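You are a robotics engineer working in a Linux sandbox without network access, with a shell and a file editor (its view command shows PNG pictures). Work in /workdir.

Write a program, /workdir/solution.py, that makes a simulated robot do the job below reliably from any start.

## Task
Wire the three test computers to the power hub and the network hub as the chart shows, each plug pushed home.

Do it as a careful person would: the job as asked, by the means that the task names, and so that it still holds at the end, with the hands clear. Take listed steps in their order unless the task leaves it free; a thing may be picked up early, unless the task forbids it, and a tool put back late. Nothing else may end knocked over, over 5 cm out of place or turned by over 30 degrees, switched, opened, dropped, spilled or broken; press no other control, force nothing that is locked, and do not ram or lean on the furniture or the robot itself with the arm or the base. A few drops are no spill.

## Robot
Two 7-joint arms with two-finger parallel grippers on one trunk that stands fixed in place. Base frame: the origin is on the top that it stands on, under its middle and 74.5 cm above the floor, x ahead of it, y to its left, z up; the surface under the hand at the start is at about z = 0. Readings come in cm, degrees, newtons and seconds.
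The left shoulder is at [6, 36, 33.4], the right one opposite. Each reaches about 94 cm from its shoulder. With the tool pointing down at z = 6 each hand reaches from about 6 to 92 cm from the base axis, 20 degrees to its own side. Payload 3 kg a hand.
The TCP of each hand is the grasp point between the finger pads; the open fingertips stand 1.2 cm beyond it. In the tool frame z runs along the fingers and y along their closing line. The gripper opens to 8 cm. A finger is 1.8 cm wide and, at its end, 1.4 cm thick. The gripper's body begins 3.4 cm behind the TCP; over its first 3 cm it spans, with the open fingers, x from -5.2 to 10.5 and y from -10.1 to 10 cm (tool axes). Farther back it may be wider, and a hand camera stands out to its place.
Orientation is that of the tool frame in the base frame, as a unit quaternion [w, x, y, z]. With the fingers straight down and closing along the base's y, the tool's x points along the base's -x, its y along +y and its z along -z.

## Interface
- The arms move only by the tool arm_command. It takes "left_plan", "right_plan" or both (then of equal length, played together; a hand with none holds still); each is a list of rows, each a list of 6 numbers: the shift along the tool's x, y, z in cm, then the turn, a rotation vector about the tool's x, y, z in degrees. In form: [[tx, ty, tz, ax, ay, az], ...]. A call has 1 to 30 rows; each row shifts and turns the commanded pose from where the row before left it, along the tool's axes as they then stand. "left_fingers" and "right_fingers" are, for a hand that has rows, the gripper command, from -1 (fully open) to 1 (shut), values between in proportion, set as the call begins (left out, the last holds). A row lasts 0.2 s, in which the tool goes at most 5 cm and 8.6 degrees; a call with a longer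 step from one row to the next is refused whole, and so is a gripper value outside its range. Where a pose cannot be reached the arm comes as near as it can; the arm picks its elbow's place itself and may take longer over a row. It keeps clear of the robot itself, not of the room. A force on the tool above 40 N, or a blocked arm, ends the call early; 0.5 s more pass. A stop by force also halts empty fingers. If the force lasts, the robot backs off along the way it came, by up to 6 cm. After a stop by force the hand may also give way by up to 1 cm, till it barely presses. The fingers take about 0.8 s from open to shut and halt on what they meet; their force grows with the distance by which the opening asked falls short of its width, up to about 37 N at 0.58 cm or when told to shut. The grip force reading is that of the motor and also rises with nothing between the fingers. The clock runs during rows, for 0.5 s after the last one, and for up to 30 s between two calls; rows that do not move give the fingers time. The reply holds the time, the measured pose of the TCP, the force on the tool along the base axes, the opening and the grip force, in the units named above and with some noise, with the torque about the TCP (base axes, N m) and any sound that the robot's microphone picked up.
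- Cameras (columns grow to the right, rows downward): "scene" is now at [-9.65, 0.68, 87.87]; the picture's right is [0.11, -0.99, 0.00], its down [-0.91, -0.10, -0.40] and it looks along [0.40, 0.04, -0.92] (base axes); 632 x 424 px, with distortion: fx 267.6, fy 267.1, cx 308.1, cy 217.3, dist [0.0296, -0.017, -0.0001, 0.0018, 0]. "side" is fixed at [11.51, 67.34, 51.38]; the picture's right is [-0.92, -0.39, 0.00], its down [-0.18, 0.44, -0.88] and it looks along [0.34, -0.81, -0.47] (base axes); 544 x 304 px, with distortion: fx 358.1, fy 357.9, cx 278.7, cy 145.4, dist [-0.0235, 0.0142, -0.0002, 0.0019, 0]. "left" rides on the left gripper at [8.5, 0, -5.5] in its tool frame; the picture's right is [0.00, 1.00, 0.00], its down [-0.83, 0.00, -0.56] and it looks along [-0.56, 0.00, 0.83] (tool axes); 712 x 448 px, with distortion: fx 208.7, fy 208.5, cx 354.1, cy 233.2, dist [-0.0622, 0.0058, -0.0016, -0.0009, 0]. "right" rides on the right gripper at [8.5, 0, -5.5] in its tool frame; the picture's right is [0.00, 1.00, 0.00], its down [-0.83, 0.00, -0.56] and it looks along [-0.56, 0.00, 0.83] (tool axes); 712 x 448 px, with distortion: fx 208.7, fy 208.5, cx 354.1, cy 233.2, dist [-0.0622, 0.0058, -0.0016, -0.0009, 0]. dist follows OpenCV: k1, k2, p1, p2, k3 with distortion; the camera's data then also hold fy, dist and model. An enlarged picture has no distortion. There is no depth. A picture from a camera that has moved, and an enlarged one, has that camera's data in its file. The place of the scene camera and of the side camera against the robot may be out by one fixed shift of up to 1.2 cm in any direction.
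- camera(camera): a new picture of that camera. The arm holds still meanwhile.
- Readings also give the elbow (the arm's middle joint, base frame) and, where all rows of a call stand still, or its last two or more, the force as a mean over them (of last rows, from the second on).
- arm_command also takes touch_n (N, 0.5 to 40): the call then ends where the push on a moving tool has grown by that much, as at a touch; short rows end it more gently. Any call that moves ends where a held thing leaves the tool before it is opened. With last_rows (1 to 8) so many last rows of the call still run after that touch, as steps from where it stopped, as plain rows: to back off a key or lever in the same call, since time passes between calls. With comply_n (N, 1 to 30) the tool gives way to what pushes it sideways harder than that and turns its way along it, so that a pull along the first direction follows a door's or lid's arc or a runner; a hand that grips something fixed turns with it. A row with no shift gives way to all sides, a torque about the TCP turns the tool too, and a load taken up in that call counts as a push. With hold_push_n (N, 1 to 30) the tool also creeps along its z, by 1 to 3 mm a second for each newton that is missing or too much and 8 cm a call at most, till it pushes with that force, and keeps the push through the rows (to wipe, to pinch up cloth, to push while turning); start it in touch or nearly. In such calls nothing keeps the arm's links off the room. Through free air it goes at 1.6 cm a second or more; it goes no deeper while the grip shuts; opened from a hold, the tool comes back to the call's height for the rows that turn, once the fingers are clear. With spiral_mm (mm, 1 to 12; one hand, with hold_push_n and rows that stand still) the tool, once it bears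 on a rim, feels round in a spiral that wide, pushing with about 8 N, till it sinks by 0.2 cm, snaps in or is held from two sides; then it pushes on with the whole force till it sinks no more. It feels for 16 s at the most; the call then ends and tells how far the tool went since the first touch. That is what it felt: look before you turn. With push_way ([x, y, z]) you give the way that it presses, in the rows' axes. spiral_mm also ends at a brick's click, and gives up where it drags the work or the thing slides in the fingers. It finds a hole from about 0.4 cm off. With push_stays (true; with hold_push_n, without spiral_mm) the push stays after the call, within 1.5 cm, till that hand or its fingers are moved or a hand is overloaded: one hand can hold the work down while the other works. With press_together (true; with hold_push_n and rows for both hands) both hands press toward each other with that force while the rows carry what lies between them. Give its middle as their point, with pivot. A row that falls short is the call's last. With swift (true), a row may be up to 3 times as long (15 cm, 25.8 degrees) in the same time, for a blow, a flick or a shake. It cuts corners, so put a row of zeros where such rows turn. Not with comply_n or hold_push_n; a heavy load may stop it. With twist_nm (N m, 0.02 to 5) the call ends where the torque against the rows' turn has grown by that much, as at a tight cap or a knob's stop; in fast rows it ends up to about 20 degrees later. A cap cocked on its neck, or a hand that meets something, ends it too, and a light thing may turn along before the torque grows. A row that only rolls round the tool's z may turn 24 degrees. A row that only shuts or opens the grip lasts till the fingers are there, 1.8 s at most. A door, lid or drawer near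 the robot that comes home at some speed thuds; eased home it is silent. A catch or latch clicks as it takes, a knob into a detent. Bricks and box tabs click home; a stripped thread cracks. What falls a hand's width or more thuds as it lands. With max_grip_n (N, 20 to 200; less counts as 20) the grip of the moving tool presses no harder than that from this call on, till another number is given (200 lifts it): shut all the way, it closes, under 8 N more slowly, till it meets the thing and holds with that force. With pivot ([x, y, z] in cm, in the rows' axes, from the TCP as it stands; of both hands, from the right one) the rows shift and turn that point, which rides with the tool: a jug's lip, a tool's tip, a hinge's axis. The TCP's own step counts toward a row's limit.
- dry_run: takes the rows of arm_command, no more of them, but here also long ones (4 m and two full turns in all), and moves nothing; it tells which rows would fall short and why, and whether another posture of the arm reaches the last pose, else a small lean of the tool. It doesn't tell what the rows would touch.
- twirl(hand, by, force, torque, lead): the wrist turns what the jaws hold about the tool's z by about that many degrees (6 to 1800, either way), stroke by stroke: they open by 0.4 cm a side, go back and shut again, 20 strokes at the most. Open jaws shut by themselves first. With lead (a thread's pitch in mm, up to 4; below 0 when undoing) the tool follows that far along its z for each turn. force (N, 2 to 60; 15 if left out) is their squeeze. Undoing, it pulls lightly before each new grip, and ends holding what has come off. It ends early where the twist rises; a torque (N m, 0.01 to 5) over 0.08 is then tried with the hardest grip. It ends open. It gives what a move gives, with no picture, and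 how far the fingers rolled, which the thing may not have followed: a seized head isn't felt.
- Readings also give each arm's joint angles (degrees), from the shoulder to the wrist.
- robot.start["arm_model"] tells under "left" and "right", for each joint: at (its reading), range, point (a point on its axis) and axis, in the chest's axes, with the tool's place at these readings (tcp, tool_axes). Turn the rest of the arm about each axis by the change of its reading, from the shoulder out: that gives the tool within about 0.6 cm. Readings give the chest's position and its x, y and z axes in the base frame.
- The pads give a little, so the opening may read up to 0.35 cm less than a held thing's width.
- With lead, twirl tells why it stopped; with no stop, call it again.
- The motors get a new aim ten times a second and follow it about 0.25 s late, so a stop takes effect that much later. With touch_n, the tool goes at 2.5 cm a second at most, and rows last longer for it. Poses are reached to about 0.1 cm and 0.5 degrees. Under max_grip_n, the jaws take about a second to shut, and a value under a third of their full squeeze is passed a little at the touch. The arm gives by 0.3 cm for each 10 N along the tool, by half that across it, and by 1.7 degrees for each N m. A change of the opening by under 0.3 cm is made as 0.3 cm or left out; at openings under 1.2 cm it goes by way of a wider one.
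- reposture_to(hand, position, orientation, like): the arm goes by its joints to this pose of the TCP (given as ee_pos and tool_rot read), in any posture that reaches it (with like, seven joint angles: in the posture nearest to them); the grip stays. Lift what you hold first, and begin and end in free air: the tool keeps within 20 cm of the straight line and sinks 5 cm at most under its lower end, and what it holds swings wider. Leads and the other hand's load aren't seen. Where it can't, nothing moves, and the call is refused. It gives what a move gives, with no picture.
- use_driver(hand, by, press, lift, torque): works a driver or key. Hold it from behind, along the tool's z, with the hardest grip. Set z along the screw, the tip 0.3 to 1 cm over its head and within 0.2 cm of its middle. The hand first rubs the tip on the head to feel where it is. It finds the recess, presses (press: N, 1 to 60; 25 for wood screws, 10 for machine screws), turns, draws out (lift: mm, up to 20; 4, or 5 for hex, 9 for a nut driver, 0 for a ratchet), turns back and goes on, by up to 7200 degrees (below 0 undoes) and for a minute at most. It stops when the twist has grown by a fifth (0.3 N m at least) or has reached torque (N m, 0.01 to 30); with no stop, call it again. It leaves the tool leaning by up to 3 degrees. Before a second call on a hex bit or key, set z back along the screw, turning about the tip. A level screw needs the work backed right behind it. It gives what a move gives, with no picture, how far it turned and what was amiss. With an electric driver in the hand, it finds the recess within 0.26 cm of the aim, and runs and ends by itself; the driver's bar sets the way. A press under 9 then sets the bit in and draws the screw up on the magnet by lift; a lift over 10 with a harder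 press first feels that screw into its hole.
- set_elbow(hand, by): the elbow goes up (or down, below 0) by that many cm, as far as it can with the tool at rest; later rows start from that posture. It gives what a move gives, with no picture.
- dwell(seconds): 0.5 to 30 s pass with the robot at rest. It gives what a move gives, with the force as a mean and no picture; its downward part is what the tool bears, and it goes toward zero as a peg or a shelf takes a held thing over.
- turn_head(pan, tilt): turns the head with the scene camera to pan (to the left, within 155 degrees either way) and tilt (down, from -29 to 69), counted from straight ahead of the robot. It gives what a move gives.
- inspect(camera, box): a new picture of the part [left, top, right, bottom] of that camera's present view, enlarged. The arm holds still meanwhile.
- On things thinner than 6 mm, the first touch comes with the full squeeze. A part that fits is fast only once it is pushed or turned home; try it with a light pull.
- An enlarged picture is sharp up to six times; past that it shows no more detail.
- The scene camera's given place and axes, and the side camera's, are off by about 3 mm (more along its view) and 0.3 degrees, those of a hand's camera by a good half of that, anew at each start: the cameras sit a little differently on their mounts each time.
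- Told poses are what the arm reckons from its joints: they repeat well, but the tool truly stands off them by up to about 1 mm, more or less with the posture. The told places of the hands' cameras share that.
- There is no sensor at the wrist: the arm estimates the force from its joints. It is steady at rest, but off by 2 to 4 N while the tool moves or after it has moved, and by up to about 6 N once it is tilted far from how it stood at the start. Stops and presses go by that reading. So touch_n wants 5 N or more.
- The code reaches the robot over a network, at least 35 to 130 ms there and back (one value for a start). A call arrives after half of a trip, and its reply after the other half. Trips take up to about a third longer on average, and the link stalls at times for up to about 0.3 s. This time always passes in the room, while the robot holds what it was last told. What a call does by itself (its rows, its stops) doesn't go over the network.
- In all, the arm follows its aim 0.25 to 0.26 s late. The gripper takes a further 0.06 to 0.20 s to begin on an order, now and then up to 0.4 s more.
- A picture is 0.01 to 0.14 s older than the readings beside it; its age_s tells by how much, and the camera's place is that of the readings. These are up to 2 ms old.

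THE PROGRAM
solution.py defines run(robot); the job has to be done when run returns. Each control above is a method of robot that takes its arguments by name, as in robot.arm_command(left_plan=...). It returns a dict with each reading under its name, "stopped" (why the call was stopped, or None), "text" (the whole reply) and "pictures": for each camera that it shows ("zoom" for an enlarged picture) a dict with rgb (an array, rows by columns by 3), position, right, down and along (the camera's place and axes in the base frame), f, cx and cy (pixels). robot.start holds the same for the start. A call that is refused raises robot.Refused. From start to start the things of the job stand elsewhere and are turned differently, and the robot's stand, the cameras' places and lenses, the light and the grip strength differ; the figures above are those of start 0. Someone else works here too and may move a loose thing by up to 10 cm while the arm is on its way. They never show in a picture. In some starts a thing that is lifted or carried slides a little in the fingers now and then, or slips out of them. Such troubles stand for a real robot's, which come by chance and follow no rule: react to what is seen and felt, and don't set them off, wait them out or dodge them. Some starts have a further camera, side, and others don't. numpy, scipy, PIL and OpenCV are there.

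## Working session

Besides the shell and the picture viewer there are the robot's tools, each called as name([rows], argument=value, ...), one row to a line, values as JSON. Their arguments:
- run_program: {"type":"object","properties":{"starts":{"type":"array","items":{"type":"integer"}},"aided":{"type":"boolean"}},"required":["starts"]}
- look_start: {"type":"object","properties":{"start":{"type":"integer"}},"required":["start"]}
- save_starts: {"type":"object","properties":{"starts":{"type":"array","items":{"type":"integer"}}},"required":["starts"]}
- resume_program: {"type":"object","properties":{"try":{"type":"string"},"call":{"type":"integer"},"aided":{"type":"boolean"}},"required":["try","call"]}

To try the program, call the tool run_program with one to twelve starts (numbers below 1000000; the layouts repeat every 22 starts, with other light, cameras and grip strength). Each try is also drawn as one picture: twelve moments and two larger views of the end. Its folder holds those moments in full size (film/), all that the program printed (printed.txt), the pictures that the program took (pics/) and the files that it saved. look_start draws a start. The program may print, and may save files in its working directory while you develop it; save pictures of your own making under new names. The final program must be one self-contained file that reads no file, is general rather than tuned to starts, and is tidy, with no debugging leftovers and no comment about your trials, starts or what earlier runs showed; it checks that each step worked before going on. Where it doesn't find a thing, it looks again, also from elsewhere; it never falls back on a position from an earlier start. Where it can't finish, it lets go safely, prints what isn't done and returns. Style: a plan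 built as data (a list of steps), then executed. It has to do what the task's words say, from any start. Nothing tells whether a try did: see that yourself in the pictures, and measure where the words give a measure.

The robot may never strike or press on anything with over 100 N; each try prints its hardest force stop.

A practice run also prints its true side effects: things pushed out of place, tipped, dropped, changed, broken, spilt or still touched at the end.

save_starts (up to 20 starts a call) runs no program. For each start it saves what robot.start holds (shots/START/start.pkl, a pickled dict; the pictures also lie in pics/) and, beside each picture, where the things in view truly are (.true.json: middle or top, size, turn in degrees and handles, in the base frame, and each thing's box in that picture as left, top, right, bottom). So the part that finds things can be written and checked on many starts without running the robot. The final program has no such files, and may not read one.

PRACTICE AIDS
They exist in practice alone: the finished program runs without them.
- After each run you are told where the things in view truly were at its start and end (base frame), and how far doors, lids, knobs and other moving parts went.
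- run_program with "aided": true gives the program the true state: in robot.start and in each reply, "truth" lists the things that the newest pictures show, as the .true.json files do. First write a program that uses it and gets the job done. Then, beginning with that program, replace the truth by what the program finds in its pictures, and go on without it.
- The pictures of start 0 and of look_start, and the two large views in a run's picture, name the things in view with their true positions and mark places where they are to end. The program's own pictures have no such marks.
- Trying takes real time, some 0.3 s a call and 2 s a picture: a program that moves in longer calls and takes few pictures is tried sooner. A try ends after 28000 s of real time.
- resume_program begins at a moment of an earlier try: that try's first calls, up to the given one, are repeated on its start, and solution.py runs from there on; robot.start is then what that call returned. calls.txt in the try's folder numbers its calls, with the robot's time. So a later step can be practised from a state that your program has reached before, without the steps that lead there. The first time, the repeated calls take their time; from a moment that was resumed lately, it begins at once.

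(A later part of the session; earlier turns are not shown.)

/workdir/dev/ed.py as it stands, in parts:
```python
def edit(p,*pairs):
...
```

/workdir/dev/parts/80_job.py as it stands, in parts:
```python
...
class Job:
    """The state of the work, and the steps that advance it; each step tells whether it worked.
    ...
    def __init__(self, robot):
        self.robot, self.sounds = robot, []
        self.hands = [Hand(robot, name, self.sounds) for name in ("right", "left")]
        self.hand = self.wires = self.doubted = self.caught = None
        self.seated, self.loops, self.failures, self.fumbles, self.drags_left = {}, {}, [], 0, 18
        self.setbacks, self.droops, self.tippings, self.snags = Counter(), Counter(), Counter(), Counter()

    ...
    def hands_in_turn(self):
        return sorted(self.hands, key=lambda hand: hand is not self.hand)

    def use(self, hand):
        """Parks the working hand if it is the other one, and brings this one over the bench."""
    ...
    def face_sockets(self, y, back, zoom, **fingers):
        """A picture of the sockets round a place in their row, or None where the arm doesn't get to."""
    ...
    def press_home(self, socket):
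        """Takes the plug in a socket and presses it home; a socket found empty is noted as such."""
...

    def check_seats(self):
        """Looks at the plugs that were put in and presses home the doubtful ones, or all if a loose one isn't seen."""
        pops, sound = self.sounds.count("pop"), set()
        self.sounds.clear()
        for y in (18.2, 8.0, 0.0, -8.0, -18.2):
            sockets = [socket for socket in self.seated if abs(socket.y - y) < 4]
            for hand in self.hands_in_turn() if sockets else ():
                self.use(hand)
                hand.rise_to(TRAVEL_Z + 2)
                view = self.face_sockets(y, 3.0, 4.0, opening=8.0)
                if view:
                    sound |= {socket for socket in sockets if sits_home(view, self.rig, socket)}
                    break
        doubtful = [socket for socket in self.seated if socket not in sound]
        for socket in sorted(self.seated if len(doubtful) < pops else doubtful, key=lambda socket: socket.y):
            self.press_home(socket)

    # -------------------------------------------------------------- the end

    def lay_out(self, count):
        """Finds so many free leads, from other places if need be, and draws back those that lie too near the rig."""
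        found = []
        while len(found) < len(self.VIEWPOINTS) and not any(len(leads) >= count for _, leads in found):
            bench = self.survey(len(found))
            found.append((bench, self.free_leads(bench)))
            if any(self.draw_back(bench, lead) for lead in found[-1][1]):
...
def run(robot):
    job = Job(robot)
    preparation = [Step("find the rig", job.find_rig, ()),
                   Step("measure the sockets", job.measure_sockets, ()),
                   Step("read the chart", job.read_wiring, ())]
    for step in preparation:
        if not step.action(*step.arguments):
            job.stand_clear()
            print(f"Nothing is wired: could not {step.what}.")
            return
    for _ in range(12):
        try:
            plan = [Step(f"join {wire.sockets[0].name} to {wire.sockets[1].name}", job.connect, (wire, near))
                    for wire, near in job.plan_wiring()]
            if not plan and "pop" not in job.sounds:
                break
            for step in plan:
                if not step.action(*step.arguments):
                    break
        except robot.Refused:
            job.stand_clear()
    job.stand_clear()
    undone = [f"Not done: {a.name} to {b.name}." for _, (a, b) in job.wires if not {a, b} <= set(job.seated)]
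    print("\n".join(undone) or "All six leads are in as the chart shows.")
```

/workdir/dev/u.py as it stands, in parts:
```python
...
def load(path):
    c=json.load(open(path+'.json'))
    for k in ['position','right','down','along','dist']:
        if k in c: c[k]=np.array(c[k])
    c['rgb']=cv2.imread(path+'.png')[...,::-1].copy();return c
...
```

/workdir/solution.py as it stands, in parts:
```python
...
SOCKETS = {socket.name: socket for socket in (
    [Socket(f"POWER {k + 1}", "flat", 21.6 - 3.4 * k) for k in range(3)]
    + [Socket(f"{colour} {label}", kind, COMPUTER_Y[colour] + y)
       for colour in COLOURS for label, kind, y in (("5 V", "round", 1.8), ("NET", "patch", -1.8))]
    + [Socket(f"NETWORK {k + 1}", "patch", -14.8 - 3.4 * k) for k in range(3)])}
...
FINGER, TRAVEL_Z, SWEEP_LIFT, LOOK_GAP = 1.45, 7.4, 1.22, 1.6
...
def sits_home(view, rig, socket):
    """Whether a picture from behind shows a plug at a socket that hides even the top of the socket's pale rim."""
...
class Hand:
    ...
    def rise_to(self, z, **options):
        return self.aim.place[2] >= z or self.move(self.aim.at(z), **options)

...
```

View /workdir/tmp/c302.png

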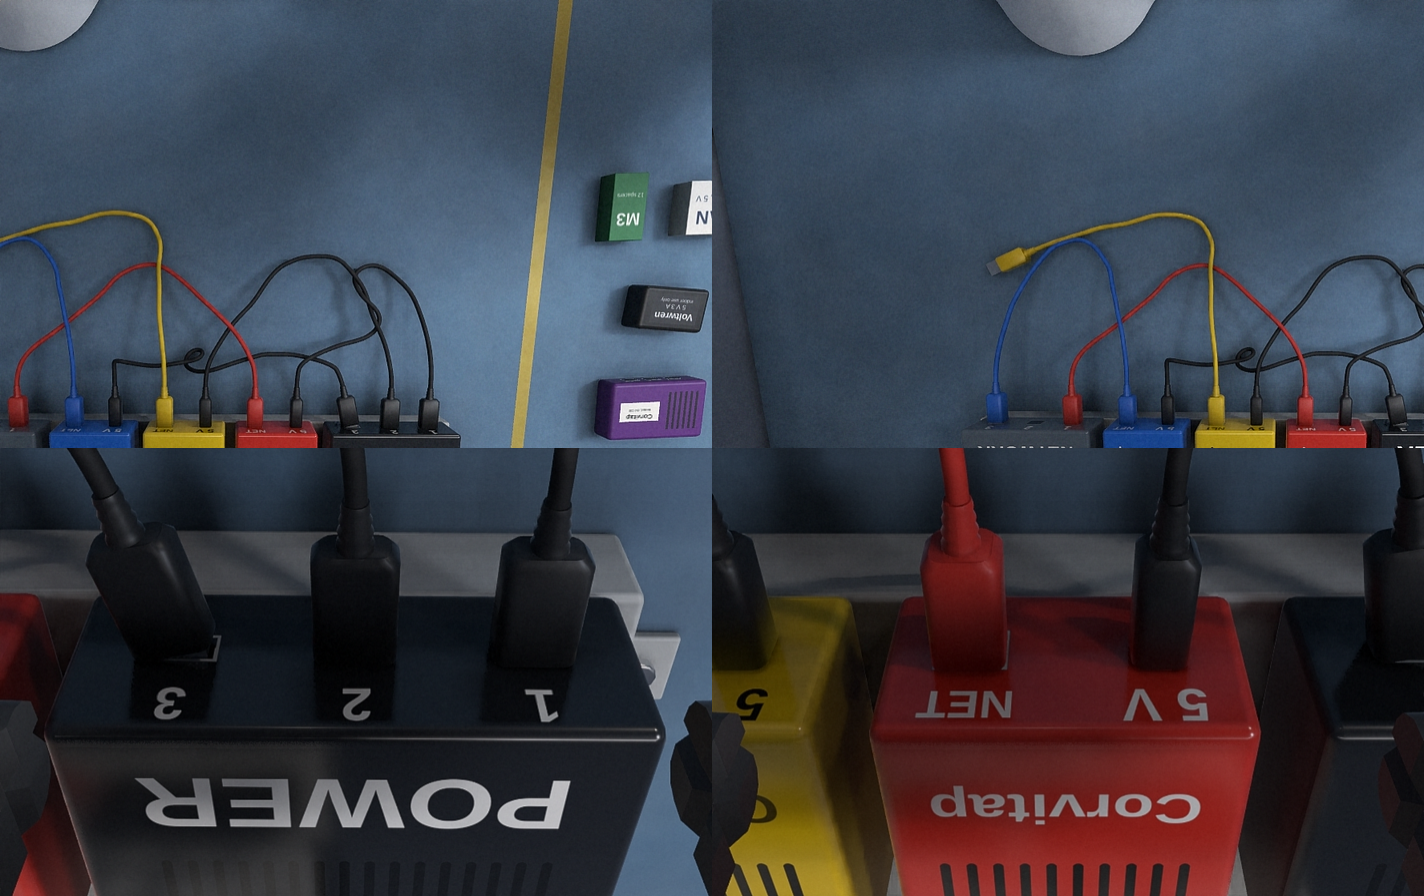

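```bash
cd /workdir; cat > tmp/e.py <<'EOF'
from ed import edit
edit('parts/80_job.py',
(('    def check_seats(self):','    # -------------------------------------------------------------- the end'),
'''    def doubtful_seats(self, sockets):
        """Looks at the plugs in some sockets and returns the sockets where one isn't seen to sit home."""
        sound = set()
        for y in (18.2, 8.0, 0.0, -8.0, -18.2):
            near = [socket for socket in sockets if abs(socket.y - y) < 4]
            for hand in self.hands_in_turn() if near else ():
                self.use(hand)
                hand.rise_to(TRAVEL_Z + 2)
                view = self.face_sockets(y, 3.0, 4.0, opening=8.0)
                if view:
                    sound |= {socket for socket in near if sits_home(view, self.rig, socket)}
                    break
        return [socket for socket in sockets if socket not in sound]

    def check_seats(self):
        """Presses home the plugs that look doubtful, or all if a loose one isn't seen, and looks at them again."""
        pops = self.sounds.count("pop")
        self.sounds.clear()
        doubtful = self.doubtful_seats(self.seated)
        for socket in sorted(self.seated if len(doubtful) < pops else doubtful, key=lambda socket: socket.y):
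            self.press_home(socket)
        self.unsure = self.doubtful_seats([socket for socket in doubtful if socket in self.seated])

'''),
("        self.seated, self.loops, self.failures, self.fumbles, self.drags_left = {}, {}, [], 0, 18\n",
 "        self.seated, self.loops, self.unsure, self.failures, self.fumbles, self.drags_left = {}, {}, [], [], 0, 18\n"),
('''    print("\\n".join(undone) or''','''    unsure = [f"The plug in {socket.name} was pressed but isn't seen to sit home." for socket in job.unsure]
    print("\\n".join(undone + unsure) or'''))
EOF
cd dev; PYTHONPATH=. python ../tmp/e.py; cd ..; dev/build.sh final; awk 'length>120' solution.py; tail -8 solution.py
cat > tmp/t32.py <<'EOF'
import sys,types;sys.path.insert(0,'/workdir')
import solution as s
j=s.Job.__new__(s.Job);h=types.SimpleNamespace(rise_to=lambda z:True,rig=None)
j.hands=[h];j.hand=h;j.sounds=[];j.seated={k:'black' for k in s.SOCKETS.values()}
looks=[];j.face_sockets=lambda y,*a,**k:looks.append(y) or 1
bad={'POWER 3','NETWORK 2'};s.sits_home=lambda v,r,k:k.name not in bad
j.press_home=lambda k:(print('press',k.name),k.name=='NETWORK 2' and bad.discard(k.name))
j.check_seats();print(looks,[k.name for k in j.unsure])
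j.seated={};looks.clear();j.check_seats();print(looks,j.unsure)
EOF
python tmp/t32.py; rm -rf tmp/parts_v30; cp -r dev/parts tmp/parts_v30
```

```text
2200 solution.py
                if not step.action(*step.arguments):
                    break
        except robot.Refused:
            job.stand_clear()
    job.stand_clear()
    undone = [f"Not done: {a.name} to {b.name}." for _, (a, b) in job.wires if not {a, b} <= set(job.seated)]
    unsure = [f"The plug in {socket.name} was pressed but isn't seen to sit home." for socket in job.unsure]
    print("\n".join(undone + unsure) or "All six leads are in as the chart shows.")
press NETWORK 2
press POWER 3
[18.2, 8.0, 0.0, -8.0, -18.2, 18.2, -18.2] ['POWER 3']
[] []
```

run_program(starts=[306,307,308,309,310,311])

```text
start 306: the program ran to its end; ended at 782 s after 435 calls; force stops 0; side effects: none; picture: runs/058_start306/film.png
truly, at the start (base frame, cm): power lead middle [23.0, 11.1, 0.3]; flat power plug middle [29.6, 18.8, 0.5], turned -54.0 degrees; round power plug middle [32.3, 15.1, 0.6], turned -54.0 degrees; power lead middle [21.3, 3.7, 0.3]; flat power plug middle [30.1, 8.7, 0.5], turned -73.0 degrees; round power plug middle [31.4, 4.3, 0.6], turned -73.0 degrees; power lead middle [19.3, -4.7, 0.3]; flat power plug middle [28.9, -1.5, 0.5], turned -85.0 degrees; round power plug middle [29.4, -6.1, 0.6], turned -85.0 degrees; red patch lead middle [21.9, -17.6, 0.4]; red patch plug middle [31.2, -19.9, 0.6], turned -122.0 degrees; red patch plug middle [31.1, -23.4, 0.6], turned -111.0 degrees; yellow patch lead middle [24.4, -36.8, 0.3]; yellow patch plug middle [34.2, -33.7, 0.6], turned -85.0 degrees; yellow patch plug middle [34.5, -38.3, 0.6], turned -85.0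 degrees; blue patch lead middle [23.7, -12.5, 0.4]
truly, at the end (base frame, cm): power lead middle [29.7, 8.6, 2.8]; flat power plug middle [39.2, 14.6, 4.2], turned -90.0 degrees; round power plug middle [39.2, 2.8, 4.2], turned -90.0 degrees; power lead middle [30.4, 2.8, 2.4]; flat power plug middle [39.2, 11.2, 4.2], turned -90.0 degrees; round power plug middle [39.2, -5.2, 4.2], turned -90.0 degrees; power lead middle [31.0, -2.7, 2.6]; flat power plug middle [39.1, 7.6, 4.2], turned -85.0 degrees; round power plug middle [39.2, -13.2, 4.2], turned -91.0 degrees; red patch lead middle [31.0, -11.4, 2.7]; red patch plug middle [39.3, -0.8, 4.2], turned -90.0 degrees; red patch plug middle [39.4, -21.8, 4.2], turned -90.0 degrees; yellow patch lead middle [30.3, -17.0, 2.6]; yellow patch plug middle [39.4, -8.8, 4.2], turned -90.0 degrees; yellow patch plug middle [39.4, -25.2, 4.2], turned -90.0 degrees; blue patch lead middle [29.9, -22.4, 2.2]
All six leads are in as the chart shows.

start 307: the program ran to its end; ended at 955 s after 530 calls; force stops 0; side effects: none; picture: runs/058_start307/film.png
truly, at the start (base frame, cm): power lead middle [22.9, 19.9, 0.3]; flat power plug middle [32.8, 18.2, 0.5], turned -113.0 degrees; round power plug middle [31.1, 13.9, 0.6], turned -113.0 degrees; power lead middle [21.5, 9.9, 0.3]; flat power plug middle [31.5, 8.5, 0.5], turned -111.0 degrees; round power plug middle [29.9, 4.2, 0.6], turned -111.0 degrees; power lead middle [18.6, -1.6, 0.3]; flat power plug middle [28.6, -0.5, 0.5], turned -97.0 degrees; round power plug middle [28.1, -5.1, 0.6], turned -97.0 degrees; red patch lead middle [24.7, -20.7, 0.4]; red patch plug middle [34.5, -20.7, 0.6], turned -105.0 degrees; red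 patch plug middle [34.9, -23.0, 0.6], turned -91.0 degrees; yellow patch lead middle [24.0, -37.2, 0.3]; yellow patch plug middle [33.7, -33.6, 0.6], turned -82.0 degrees; yellow patch plug middle [34.3, -38.1, 0.6], turned -82.0 degrees; blue patch lead middle [25.4, -15.5, 0.4]
truly, at the end (base frame, cm): power lead middle [29.8, 8.7, 2.6]; flat power plug middle [39.1, 14.6, 4.3], turned -90.0 degrees; round power plug middle [39.2, 2.8, 4.2], turned -90.0 degrees; power lead middle [30.3, 3.0, 2.5]; flat power plug middle [39.1, 11.2, 4.2], turned -90.0 degrees; round power plug middle [39.2, -5.2, 4.2], turned -90.0 degrees; power lead middle [31.4, -3.0, 2.2]; flat power plug middle [39.1, 7.8, 4.1], turned -90.0 degrees; round power plug middle [39.2, -13.2, 4.2], turned -91.0 degrees; red patch lead middle [31.2, -11.2, 2.2]; red patch plug middle [39.4, -0.8, 4.2], turned -90.0 degrees; red patch plug middle [39.4, -21.8, 4.2], turned -90.0 degrees; yellow patch lead middle [32.5, -15.7, 3.7]; yellow patch plug middle [39.4, -8.8, 4.2], turned -90.0 degrees; yellow patch plug middle [39.4, -25.2, 4.2], turned -90.0 degrees; blue patch lead middle [29.9, -22.4, 2.2]
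All six leads are in as the chart shows.

start 308: the program ran to its end; ended at 760 s after 432 calls; force stops 0; side effects: none; picture: runs/058_start308/film.png
truly, at the start (base frame, cm): power lead middle [22.8, 20.5, 0.3]; flat power plug middle [32.9, 19.6, 0.5], turned -108.0 degrees; round power plug middle [31.5, 15.2, 0.6], turned -108.0 degrees; power lead middle [21.8, 5.9, 0.3]; flat power plug middle [32.1, 8.2, 0.5], turned -85.0 degrees; round power plug middle [31.1, 4.7, 0.6], turned -81.0 degrees; power lead middle [24.3, -2.3, 0.3]; flat power plug middle [33.9, -0.8, 0.5], turned -91.0 degrees; round power plug middle [34.3, -4.3, 0.6], turned -91.0 degrees; red patch lead middle [22.7, -23.2, 0.3]; red patch plug middle [32.1, -19.0, 0.6], turned -79.0 degrees; red patch plug middle [33.0, -23.5, 0.6], turned -79.0 degrees; yellow patch lead middle [24.0, -30.2, 0.3]; yellow patch plug middle [34.0, -27.5, 0.6], turned -88.0 degrees; yellow patch plug middle [34.2, -32.1, 0.6], turned -88.0 degrees; blue patch lead middle [23.2, -9.1, 0.3]
truly, at the end (base frame, cm): power lead middle [30.3, 3.0, 2.4]; flat power plug middle [39.1, 11.2, 4.2], turned -90.0 degrees; round power plug middle [39.1, -5.2, 4.1], turned -91.0 degrees; power lead middle [29.9, 8.5, 2.2]; flat power plug middle [39.1, 14.6, 4.2], turned -90.0 degrees; round power plug middle [39.2, 2.8, 4.2], turned -90.0 degrees; power lead middle [31.2, -2.7, 2.6]; flat power plug middle [39.1, 7.8, 4.2], turned -90.0 degrees; round power plug middle [39.2, -13.2, 4.2], turned -91.0 degrees; red patch lead middle [31.1, -11.1, 2.6]; red patch plug middle [39.4, -0.8, 4.2], turned -90.0 degrees; red patch plug middle [39.4, -21.8, 4.2], turned -91.0 degrees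; yellow patch lead middle [30.3, -16.9, 2.7]; yellow patch plug middle [39.4, -8.8, 4.2], turned -90.0 degrees; yellow patch plug middle [39.4, -25.2, 4.2], turned -90.0 degrees; blue patch lead middle [29.9, -22.7, 2.3]
All six leads are in as the chart shows.

start 309: the program ran to its end; ended at 1061 s after 574 calls; force stops 0; side effects: none; picture: runs/058_start309/film.png
truly, at the start (base frame, cm): power lead middle [23.4, 7.6, 0.4]; flat power plug middle [32.0, 14.2, 0.5], turned -65.0 degrees; round power plug middle [32.3, 9.6, 0.6], turned -58.0 degrees; power lead middle [31.2, 8.5, 0.8]; flat power plug middle [40.9, 8.4, 0.5], turned -99.0 degrees; round power plug middle [40.1, 3.8, 0.6], turned -99.0 degrees; power lead middle [26.5, -0.3, 0.5]; flat power plug middle [36.3, -2.9, 0.5], turned -117.0 degrees; round power plug middle [34.0, -6.8, 0.6], turned -120.0 degrees; red patch lead middle [30.6, -29.6, 0.3]; red patch plug middle [40.2, -25.7, 0.6], turned -81.0 degrees; red patch plug middle [41.0, -30.2, 0.6], turned -81.0 degrees; yellow patch lead middle [23.5, -38.0, 0.3]; yellow patch plug middle [33.4, -35.4, 0.6], turned -88.0 degrees; yellow patch plug middle [33.6, -40.0, 0.6], turned -88.0 degrees; blue patch lead middle [29.0, -11.4, 0.3]
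truly, at the end (base frame, cm): power lead middle [34.9, 3.4, 2.4]; flat power plug middle [44.2, 9.6, 4.2], turned -90.0 degrees; round power plug middle [44.2, -2.2, 4.2], turned -90.0 degrees; power lead middle [36.3, -7.6, 2.5]; flat power plug middle [44.1, 2.8, 4.2], turned -90.0 degrees; round power plug middle [44.2, -18.2, 4.2], turned -90.0 degrees; power lead middle [35.5, -2.3, 2.2]; flat power plug middle [44.1, 6.2, 4.2], turned -90.0 degrees; round power plug middle [44.2, -10.2, 4.2], turned -90.0 degrees; red patch lead middle [36.0, -16.4, 3.0]; red patch plug middle [44.4, -5.8, 4.2], turned -90.0 degrees; red patch plug middle [44.4, -26.8, 4.2], turned -90.0 degrees; yellow patch lead middle [35.3, -21.9, 2.7]; yellow patch plug middle [44.4, -13.8, 4.2], turned -90.0 degrees; yellow patch plug middle [44.4, -30.2, 4.2], turned -90.0 degrees; blue patch lead middle [34.8, -27.5, 2.2]
All six leads are in as the chart shows.

start 310: the program ran to its end; ended at 850 s after 489 calls; force stops 0; side effects: none; picture: runs/058_start310/film.png
truly, at the start (base frame, cm): power lead middle [23.8, 25.7, 0.3]; flat power plug middle [33.7, 24.2, 0.5], turned -112.0 degrees; round power plug middle [32.0, 19.9, 0.6], turned -112.0 degrees; power lead middle [24.3, 8.5, 0.3]; flat power plug middle [33.5, 12.6, 0.5], turned -79.0 degrees; round power plug middle [34.4, 8.1, 0.6], turned -79.0 degrees; power lead middle [21.6, -4.6, 0.3]; flat power plug middle [30.0, 1.0, 0.5], turned -69.0 degrees; round power plug middle [31.6, -3.3, 0.6], turned -70.0 degrees; red patch lead middle [25.2, -18.8, 0.3]; red patch plug middle [35.6, -18.3, 0.6], turned -101.0 degrees; red patch plug middle [34.7, -22.8, 0.6], turned -101.0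 degrees; yellow patch lead middle [24.8, -32.7, 0.3]; yellow patch plug middle [35.1, -33.4, 0.6], turned -107.0 degrees; yellow patch plug middle [33.7, -37.8, 0.6], turned -107.0 degrees; blue patch lead middle [23.1, -12.4, 0.3]
truly, at the end (base frame, cm): power lead middle [29.8, 8.7, 2.6]; flat power plug middle [39.1, 14.6, 4.2], turned -90.0 degrees; round power plug middle [39.2, 2.8, 4.2], turned -90.0 degrees; power lead middle [30.3, 2.7, 2.8]; flat power plug middle [39.1, 11.2, 4.2], turned -90.0 degrees; round power plug middle [39.2, -5.2, 4.2], turned -90.0 degrees; power lead middle [31.1, -2.9, 2.7]; flat power plug middle [39.1, 7.8, 4.2], turned -90.0 degrees; round power plug middle [39.2, -13.2, 4.2], turned -90.0 degrees; red patch lead middle [31.5, -9.7, 3.0]; red patch plug middle [39.3, -0.8, 4.2], turned -90.0 degrees; red patch plug middle [39.3, -21.7, 4.2], turned -93.0 degrees; yellow patch lead middle [30.3, -17.0, 2.6]; yellow patch plug middle [39.4, -8.8, 4.2], turned -90.0 degrees; yellow patch plug middle [39.4, -25.2, 4.2], turned -90.0 degrees; blue patch lead middle [29.9, -22.6, 2.2]
All six leads are in as the chart shows.

start 311: the program ran to its end; ended at 770 s after 438 calls; force stops 0; side effects: none; picture: runs/058_start311/film.png
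truly, at the start (base frame, cm): power lead middle [25.0, 21.5, 0.3]; flat power plug middle [35.1, 21.4, 0.5], turned -103.0 degrees; round power plug middle [34.1, 16.9, 0.6], turned -103.0 degrees; power lead middle [20.3, 6.9, 0.3]; flat power plug middle [28.6, 11.9, 0.5], turned -77.0 degrees; round power plug middle [30.8, 7.5, 0.6], turned -78.0 degrees; power lead middle [19.3, 1.7, 0.4]; flat power plug middle [29.1, -0.7, 0.5], turned -115.0 degrees; round power plug middle [27.1, -4.6, 0.6], turned -118.0 degrees; red patch lead middle [25.3, -21.9, 0.3]; red patch plug middle [34.8, -17.7, 0.6], turned -79.0 degrees; red patch plug middle [35.7, -22.3, 0.6], turned -79.0 degrees; yellow patch lead middle [27.4, -35.6, 0.3]; yellow patch plug middle [37.6, -34.2, 0.6], turned -95.0 degrees; yellow patch plug middle [37.1, -38.8, 0.6], turned -95.0 degrees; blue patch lead middle [23.5, -10.0, 0.3]
truly, at the end (base frame, cm): power lead middle [29.8, 8.6, 2.3]; flat power plug middle [39.1, 14.6, 4.1], turned -90.0 degrees; round power plug middle [39.2, 2.8, 4.2], turned -90.0 degrees; power lead middle [30.4, 2.9, 2.4]; flat power plug middle [39.2, 11.2, 4.2], turned -90.0 degrees; round power plug middle [39.2, -5.2, 4.2], turned -90.0 degrees; power lead middle [31.2, -2.7, 2.5]; flat power plug middle [39.1, 7.8, 4.2], turned -90.0 degrees; round power plug middle [39.2, -13.2, 4.2], turned -91.0 degrees; red patch lead middle [31.1, -11.2, 2.3]; red patch plug middle [39.3, -0.8, 4.1], turned -90.0 degrees; red patch plug middle [39.4, -21.8, 4.2], turned -90.0 degrees; yellow patch lead middle [30.3, -16.9, 2.6]; yellow patch plug middle [39.4, -8.8, 4.2], turned -90.0 degrees; yellow patch plug middle [39.4, -25.2, 4.2], turned -90.0 degrees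; blue patch lead middle [29.9, -22.6, 2.2]
All six leads are in as the chart shows.
```

run_program(starts=[312,313,314,315,316,317])

```text
start 312: the program ran to its end; ended at 1038 s after 569 calls; force stops 0; side effects: none; picture: runs/059_start312/film.png
truly, at the start (base frame, cm): power lead middle [31.4, 17.1, 0.3]; flat power plug middle [41.4, 15.7, 0.5], turned -111.0 degrees; round power plug middle [39.8, 11.4, 0.6], turned -111.0 degrees; power lead middle [31.9, 3.6, 0.3]; flat power plug middle [41.8, 5.7, 0.5], turned -91.0 degrees; round power plug middle [41.7, 1.1, 0.6], turned -91.0 degrees; power lead middle [28.6, -9.4, 0.3]; flat power plug middle [38.0, -5.7, 0.5], turned -82.0 degrees; round power plug middle [38.7, -10.3, 0.6], turned -82.0 degrees; red patch lead middle [24.5, -24.6, 0.3]; red patch plug middle [34.9, -24.0, 0.6], turned -99.0 degrees; red patch plug middle [34.1, -28.5, 0.6], turned -100.0 degrees; yellow patch lead middle [29.3, -40.8, 0.3]; yellow patch plug middle [38.5, -36.2, 0.6], turned -76.0 degrees; yellow patch plug middle [39.6, -40.7, 0.6], turned -76.0 degrees; blue patch lead middle [25.0, -16.2, 0.3]
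truly, at the end (base frame, cm): power lead middle [35.3, -2.1, 2.4]; flat power plug middle [44.1, 6.2, 4.1], turned -90.0 degrees; round power plug middle [44.2, -10.2, 4.2], turned -90.0 degrees; power lead middle [34.9, 3.6, 2.2]; flat power plug middle [44.2, 9.6, 4.2], turned -90.0 degrees; round power plug middle [44.2, -2.2, 4.2], turned -90.0 degrees; power lead middle [36.2, -7.7, 2.6]; flat power plug middle [44.2, 2.8, 4.2], turned -90.0 degrees; round power plug middle [44.2, -18.2, 4.2], turned -90.0 degrees; red patch lead middle [36.1, -16.0, 2.8]; red patch plug middle [44.3, -5.8, 4.2], turned -90.0 degrees; red patch plug middle [44.4, -26.8, 4.2], turned -90.0 degrees; yellow patch lead middle [35.3, -22.1, 2.6]; yellow patch plug middle [44.3, -13.8, 4.2], turned -90.0 degrees; yellow patch plug middle [44.4, -30.2, 4.2], turned -90.0 degrees; blue patch lead middle [34.8, -27.8, 2.6]
All six leads are in as the chart shows.

start 313: the program ran to its end; ended at 937 s after 531 calls; force stops 1, the hardest at 40 N; side effects: none; picture: runs/059_start313/film.png
truly, at the start (base frame, cm): power lead middle [13.8, 12.0, 0.3]; flat power plug middle [22.6, 16.9, 0.5], turned -74.0 degrees; round power plug middle [23.9, 12.5, 0.6], turned -74.0 degrees; power lead middle [25.5, 14.4, 0.5]; flat power plug middle [35.5, 14.1, 0.5], turned -107.0 degrees; round power plug middle [34.2, 9.7, 0.6], turned -107.0 degrees; power lead middle [23.0, 3.5, 0.3]; flat power plug middle [32.9, 1.6, 0.5], turned -113.0 degrees; round power plug middle [31.1, -2.6, 0.6], turned -113.0 degrees; red patch lead middle [15.3, -9.7, 0.3]; red patch plug middle [25.2, -6.9, 0.6], turned -88.0 degrees; red patch plug middle [25.4, -11.5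, 0.6], turned -88.0 degrees; yellow patch lead middle [28.3, -27.4, 1.7]; yellow patch plug middle [37.3, -31.2, 0.7], turned -134.0 degrees; yellow patch plug middle [35.8, -34.4, 0.8], turned -44.0 degrees; blue patch lead middle [25.2, -22.0, 0.4]
truly, at the end (base frame, cm): power lead middle [29.8, 8.7, 2.5]; flat power plug middle [39.2, 14.6, 4.2], turned -90.0 degrees; round power plug middle [39.2, 2.8, 4.2], turned -90.0 degrees; power lead middle [30.3, 2.8, 2.3]; flat power plug middle [39.1, 11.2, 4.2], turned -90.0 degrees; round power plug middle [39.2, -5.2, 4.2], turned -90.0 degrees; power lead middle [31.2, -2.7, 2.6]; flat power plug middle [39.2, 7.8, 4.2], turned -90.0 degrees; round power plug middle [39.2, -13.2, 4.2], turned -90.0 degrees; red patch lead middle [31.0, -11.2, 2.9]; red patch plug middle [39.3, -0.8, 4.2], turned -90.0 degrees; red patch plug middle [39.4, -21.8, 4.2], turned -90.0 degrees; yellow patch lead middle [30.2, -16.8, 2.9]; yellow patch plug middle [39.4, -8.8, 4.2], turned -90.0 degrees; yellow patch plug middle [39.3, -25.2, 4.2], turned -90.0 degrees; blue patch lead middle [29.9, -22.3, 2.3]
All six leads are in as the chart shows.

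start 314: the program ran to its end; ended at 800 s after 451 calls; force stops 0; side effects: none; picture: runs/059_start314/film.png
truly, at the start (base frame, cm): power lead middle [27.8, 16.9, 0.3]; flat power plug middle [37.5, 19.8, 0.5], turned -86.0 degrees; round power plug middle [37.8, 15.2, 0.6], turned -86.0 degrees; power lead middle [25.6, 8.1, 0.3]; flat power plug middle [35.7, 8.5, 0.5], turned -101.0 degrees; round power plug middle [34.9, 4.0, 0.6], turned -101.0 degrees; power lead middle [27.0, -4.1, 0.4]; flat power plug middle [37.0, -0.7, 0.5], turned -80.0 degrees; round power plug middle [36.6, -5.5, 0.6], turned -83.0 degrees; red patch lead middle [25.8, -17.8, 0.3]; red patch plug middle [35.8, -20.4, 0.6], turned -118.0 degrees; red patch plug middle [33.7, -24.5, 0.6], turned -118.0 degrees; yellow patch lead middle [27.6, -38.2, 0.3]; yellow patch plug middle [35.9, -32.2, 0.6], turned -67.0 degrees; yellow patch plug middle [37.7, -36.4, 0.6], turned -67.0 degrees; blue patch lead middle [30.4, -8.1, 0.3]
truly, at the end (base frame, cm): power lead middle [36.0, -2.2, 3.4]; flat power plug middle [44.2, 7.8, 4.2], turned -90.0 degrees; round power plug middle [44.2, -13.2, 4.2], turned -91.0 degrees; power lead middle [34.9, 8.7, 2.3]; flat power plug middle [44.1, 14.6, 4.2], turned -90.0 degrees; round power plug middle [44.2, 2.8, 4.2], turned -90.0 degrees; power lead middle [36.3, 2.3, 3.8]; flat power plug middle [44.1, 11.2, 4.2], turned -90.0 degrees; round power plug middle [44.2, -5.2, 4.2], turned -90.0 degrees; red patch lead middle [36.1, -11.3, 2.6]; red patch plug middle [44.4, -0.8, 4.2], turned -90.0 degrees; red patch plug middle [44.4, -21.8, 4.2], turned -90.0 degrees; yellow patch lead middle [35.4,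 -17.7, 2.4]; yellow patch plug middle [44.4, -8.8, 4.2], turned -90.0 degrees; yellow patch plug middle [44.4, -25.2, 4.2], turned -90.0 degrees; blue patch lead middle [35.1, -21.4, 2.7]
All six leads are in as the chart shows.

start 315: the program ran to its end; ended at 1676 s after 899 calls; force stops 0; side effects: none; picture: runs/059_start315/film.png
truly, at the start (base frame, cm): power lead middle [28.3, 18.7, 0.3]; flat power plug middle [37.9, 15.5, 0.5], turned -121.0 degrees; round power plug middle [35.6, 11.6, 0.6], turned -121.0 degrees; power lead middle [22.4, 5.6, 0.3]; flat power plug middle [32.1, 2.8, 0.5], turned -119.0 degrees; round power plug middle [30.0, -1.0, 0.6], turned -117.0 degrees; power lead middle [31.6, -3.2, 0.3]; flat power plug middle [40.3, 2.4, 0.5], turned -100.0 degrees; round power plug middle [39.5, -2.1, 0.6], turned -100.0 degrees; red patch lead middle [23.5, -24.5, 0.3]; red patch plug middle [33.8, -24.4, 0.6], turned -103.0 degrees; red patch plug middle [32.8, -28.9, 0.6], turned -103.0 degrees; yellow patch lead middle [24.7, -38.0, 0.3]; yellow patch plug middle [34.4, -34.6, 0.6], turned -84.0 degrees; yellow patch plug middle [34.9, -39.2, 0.6], turned -84.0 degrees; blue patch lead middle [30.4, -18.0, 0.3]
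truly, at the end (base frame, cm): power lead middle [34.7, 3.8, 2.8]; flat power plug middle [44.1, 9.6, 4.2], turned -90.0 degrees; round power plug middle [44.1, -2.2, 4.3], turned -91.0 degrees; power lead middle [35.3, -2.1, 2.4]; flat power plug middle [44.1, 6.2, 4.2], turned -89.0 degrees; round power plug middle [44.1, -10.2, 4.1], turned -91.0 degrees; power lead middle [38.8, -7.9, 3.3]; flat power plug middle [44.1, 2.6, 4.2], turned -84.0 degrees; round power plug middle [44.1, -18.1, 4.2], turned -93.0 degrees; red patch lead middle [37.1, -16.2, 3.2]; red patch plug middle [44.3, -5.8, 4.2], turned -90.0 degrees; red patch plug middle [44.4, -26.8, 4.2], turned -90.0 degrees; yellow patch lead middle [35.3, -22.0, 2.4]; yellow patch plug middle [44.3, -13.8, 4.2], turned -89.0 degrees; yellow patch plug middle [44.3, -30.1, 4.2], turned -93.0 degrees; blue patch lead middle [35.2, -26.5, 1.8]
All six leads are in as the chart shows.

start 316: the program ran to its end; ended at 766 s after 427 calls; force stops 0; side effects: none; picture: runs/059_start316/film.png
truly, at the start (base frame, cm): power lead middle [30.0, 22.3, 0.3]; flat power plug middle [39.6, 25.5, 0.5], turned -85.0 degrees; round power plug middle [40.1, 20.9, 0.6], turned -85.0 degrees; power lead middle [19.0, 7.6, 0.3]; flat power plug middle [29.0, 8.6, 0.5], turned -97.0 degrees; round power plug middle [28.4, 4.0, 0.6], turned -97.0 degrees; power lead middle [28.7, -6.0, 0.3]; flat power plug middle [36.0, -8.1, 0.5], turned -87.0 degrees; round power plug middle [36.2, -12.7, 0.6], turned -88.0 degrees; red patch lead middle [23.7, -19.2, 0.3]; red patch plug middle [33.9, -17.6, 0.6], turned -94.0 degrees; red patch plug middle [33.6, -22.2, 0.6], turned -94.0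 degrees; yellow patch lead middle [23.1, -34.9, 0.3]; yellow patch plug middle [30.1, -27.4, 0.6], turned -56.0 degrees; yellow patch plug middle [32.7, -31.3, 0.6], turned -56.0 degrees; blue patch lead middle [18.8, -11.3, 0.3]
truly, at the end (base frame, cm): power lead middle [29.9, 8.6, 2.3]; flat power plug middle [39.2, 14.6, 4.2], turned -90.0 degrees; round power plug middle [39.2, 2.8, 4.2], turned -90.0 degrees; power lead middle [30.4, 3.0, 2.2]; flat power plug middle [39.1, 11.2, 4.2], turned -90.0 degrees; round power plug middle [39.2, -5.2, 4.2], turned -90.0 degrees; power lead middle [32.1, -1.6, 3.0]; flat power plug middle [39.1, 7.8, 4.3], turned -89.0 degrees; round power plug middle [39.2, -13.2, 4.2], turned -90.0 degrees; red patch lead middle [30.9, -11.4, 2.8]; red patch plug middle [39.3, -0.9, 4.2], turned -89.0 degrees; red patch plug middle [39.4, -21.8, 4.2], turned -90.0 degrees; yellow patch lead middle [31.3, -18.3, 3.0]; yellow patch plug middle [39.3, -8.8, 4.2], turned -89.0 degrees; yellow patch plug middle [39.3, -25.2, 4.2], turned -90.0 degrees; blue patch lead middle [30.0, -22.0, 2.2]
All six leads are in as the chart shows.

start 317: the program ran to its end; ended at 1219 s after 620 calls; force stops 0; side effects: none; picture: runs/059_start317/film.png
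truly, at the start (base frame, cm): power lead middle [23.4, 15.8, 0.3]; flat power plug middle [33.1, 13.0, 0.5], turned -119.0 degrees; round power plug middle [30.9, 9.0, 0.6], turned -119.0 degrees; power lead middle [30.2, 2.1, 0.3]; flat power plug middle [39.8, 5.1, 0.5], turned -85.0 degrees; round power plug middle [40.2, 0.5, 0.6], turned -85.0 degrees; power lead middle [28.6, -4.9, 0.3]; flat power plug middle [38.5, -3.0, 0.5], turned -92.0 degrees; round power plug middle [38.4, -7.6, 0.6], turned -92.0 degrees; red patch lead middle [29.6, -20.8, 0.3]; red patch plug middle [39.4, -24.1, 0.6], turned -121.0 degrees; red patch plug middle [37.1, -27.9, 0.6], turned -122.0 degrees; yellow patch lead middle [29.4, -42.7, 0.3]; yellow patch plug middle [38.9, -38.7, 0.6], turned -80.0 degrees; yellow patch plug middle [39.6, -43.3, 0.6], turned -80.0 degrees; blue patch lead middle [27.6, -11.2, 1.8]
truly, at the end (base frame, cm): power lead middle [35.3, -2.1, 2.5]; flat power plug middle [44.2, 6.2, 4.2], turned -90.0 degrees; round power plug middle [44.2, -10.2, 4.2], turned -90.0 degrees; power lead middle [34.9, 3.6, 2.2]; flat power plug middle [44.1, 9.6, 4.2], turned -90.0 degrees; round power plug middle [44.2, -2.2, 4.2], turned -90.0 degrees; power lead middle [36.2, -7.7, 2.6]; flat power plug middle [44.1, 2.8, 4.2], turned -90.0 degrees; round power plug middle [44.2, -18.2, 4.2], turned -90.0 degrees; red patch lead middle [36.0, -16.0, 2.7]; red patch plug middle [44.4, -5.8, 4.2], turned -90.0 degrees; red patch plug middle [44.4, -26.8, 4.2], turned -90.0 degrees; yellow patch lead middle [31.0, -21.0, 1.4]; yellow patch plug middle [44.4, -13.8, 4.2], turned -90.0 degrees; yellow patch plug middle [25.2, -36.2, 0.6], turned 161.0 degrees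; blue patch lead middle [34.9, -27.7, 2.3]
Not done: yellow NET to NETWORK 2.
```

```bash
cd /workdir; cat > tmp/blue.py <<'EOF'
import sys,glob,json,cv2,numpy as np
# last close pictures of the blue computer's and the network hub's sockets in each run
rows=[]
for d in sys.argv[1:]:
    shots=[]
    for f in sorted(glob.glob(d+'/pics/*_zoom.png'),key=lambda f:int(f.split('/')[-1].split('_')[0])):
        j=json.load(open(f[:-4]+'.json'));shots.append((f,np.array(j['position'])))
    tail=[]
    for f,p in shots[::-1]:
        if abs(p[2]-15.5)>1.6: break
        tail.insert(0,(f,p))
    y0=tail[0][1][1]-18.2
    pick=[[f for f,p in tail if abs(p[1]-y0-y)<1.5][-1] for y in (-8.0,-18.2)]
    im=np.hstack([cv2.resize(cv2.imread(f),(356,224),interpolation=cv2.INTER_AREA) for f in pick])
    im=np.clip(im*1.3,0,255).astype(np.uint8)
    cv2.putText(im,d.split('start')[1],(4,216),0,0.7,(0,255,0),2);rows.append(im)
cv2.imwrite('/workdir/tmp/blue.png',np.vstack([np.hstack(rows[k:k+2]) for k in range(0,len(rows),2)]))
EOF
python tmp/blue.py runs/058_start* runs/059_start*
```

```text
Traceback (most recent call last):
  File "/workdir/tmp/blue.py", line 13, in <module>
    pick=[[f for f,p in tail if abs(p[1]-y0-y)<1.5][-1] for y in (-8.0,-18.2)]
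          ~~~~~~~~~~~~~~~~~~~~~~~~~~~~~~~~~~~~~~~~~^^^^
IndexError: list index out of range
```

```bash
cd /workdir; cat dev/parts/*.py | cmp - solution.py && echo clean; cat > tmp/blue.py <<'EOF'
import sys,glob,json,cv2,numpy as np
# last close pictures of the blue computer's and the network hub's sockets in each run
rows=[]
for d in sys.argv[1:]:
    shots=[]
    for f in sorted(glob.glob(d+'/pics/*_zoom.png'),key=lambda f:int(f.split('/')[-1].split('_')[0])):
        j=json.load(open(f[:-4]+'.json'));shots.append((f,np.array(j['position'])))
    low=[(f,p) for f,p in shots if abs(p[2]-15.5)<1.6]
    y0=low[0][1][1]
    seat=[(f,p) for f,p in low if abs(p[0]-low[0][1][0])<1.0 and abs(p[2]-low[0][1][2])<0.3]
    pick=[[f for f,p in seat if abs(p[1]-y0-y)<0.6][-1] for y in (-8.0,-18.2)]
    print(d,[f.split('/')[-1] for f in pick],'last',shots[-1][0].split('/')[-1])
    im=np.hstack([cv2.resize(cv2.imread(f),(356,224),interpolation=cv2.INTER_AREA) for f in pick])
    im=np.clip(im*1.3,0,255).astype(np.uint8)
    cv2.putText(im,d.split('start')[1],(4,216),0,0.7,(0,255,0),2);rows.append(im)
cv2.imwrite('/workdir/tmp/blue.png',np.vstack([np.hstack(rows[k:k+2]) for k in range(0,len(rows),2)]))
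EOF
python tmp/blue.py runs/058_start* runs/059_start*; cat runs/059_start313/printed.txt; awk '{print $4}' runs/059_start313/calls.txt | sort | uniq -c; grep -vE "^[0-9]+ [0-9.]+ s [a-z_]+$" runs/059_start313/calls.txt | head
```

```text
clean
runs/058_start306 ['478_zoom.png', '480_zoom.png'] last 480_zoom.png
All six leads are in as the chart shows.
    378 arm_command
    129 inspect
     24 reposture_toTraceback (most recent call last):
  File "/workdir/tmp/blue.py", line 11, in <module>
    pick=[[f for f,p in seat if abs(p[1]-y0-y)<0.6][-1] for y in (-8.0,-18.2)]
          ~~~~~~~~~~~~~~~~~~~~~~~~~~~~~~~~~~~~~~~~~^^^^
IndexError: list index out of range
```

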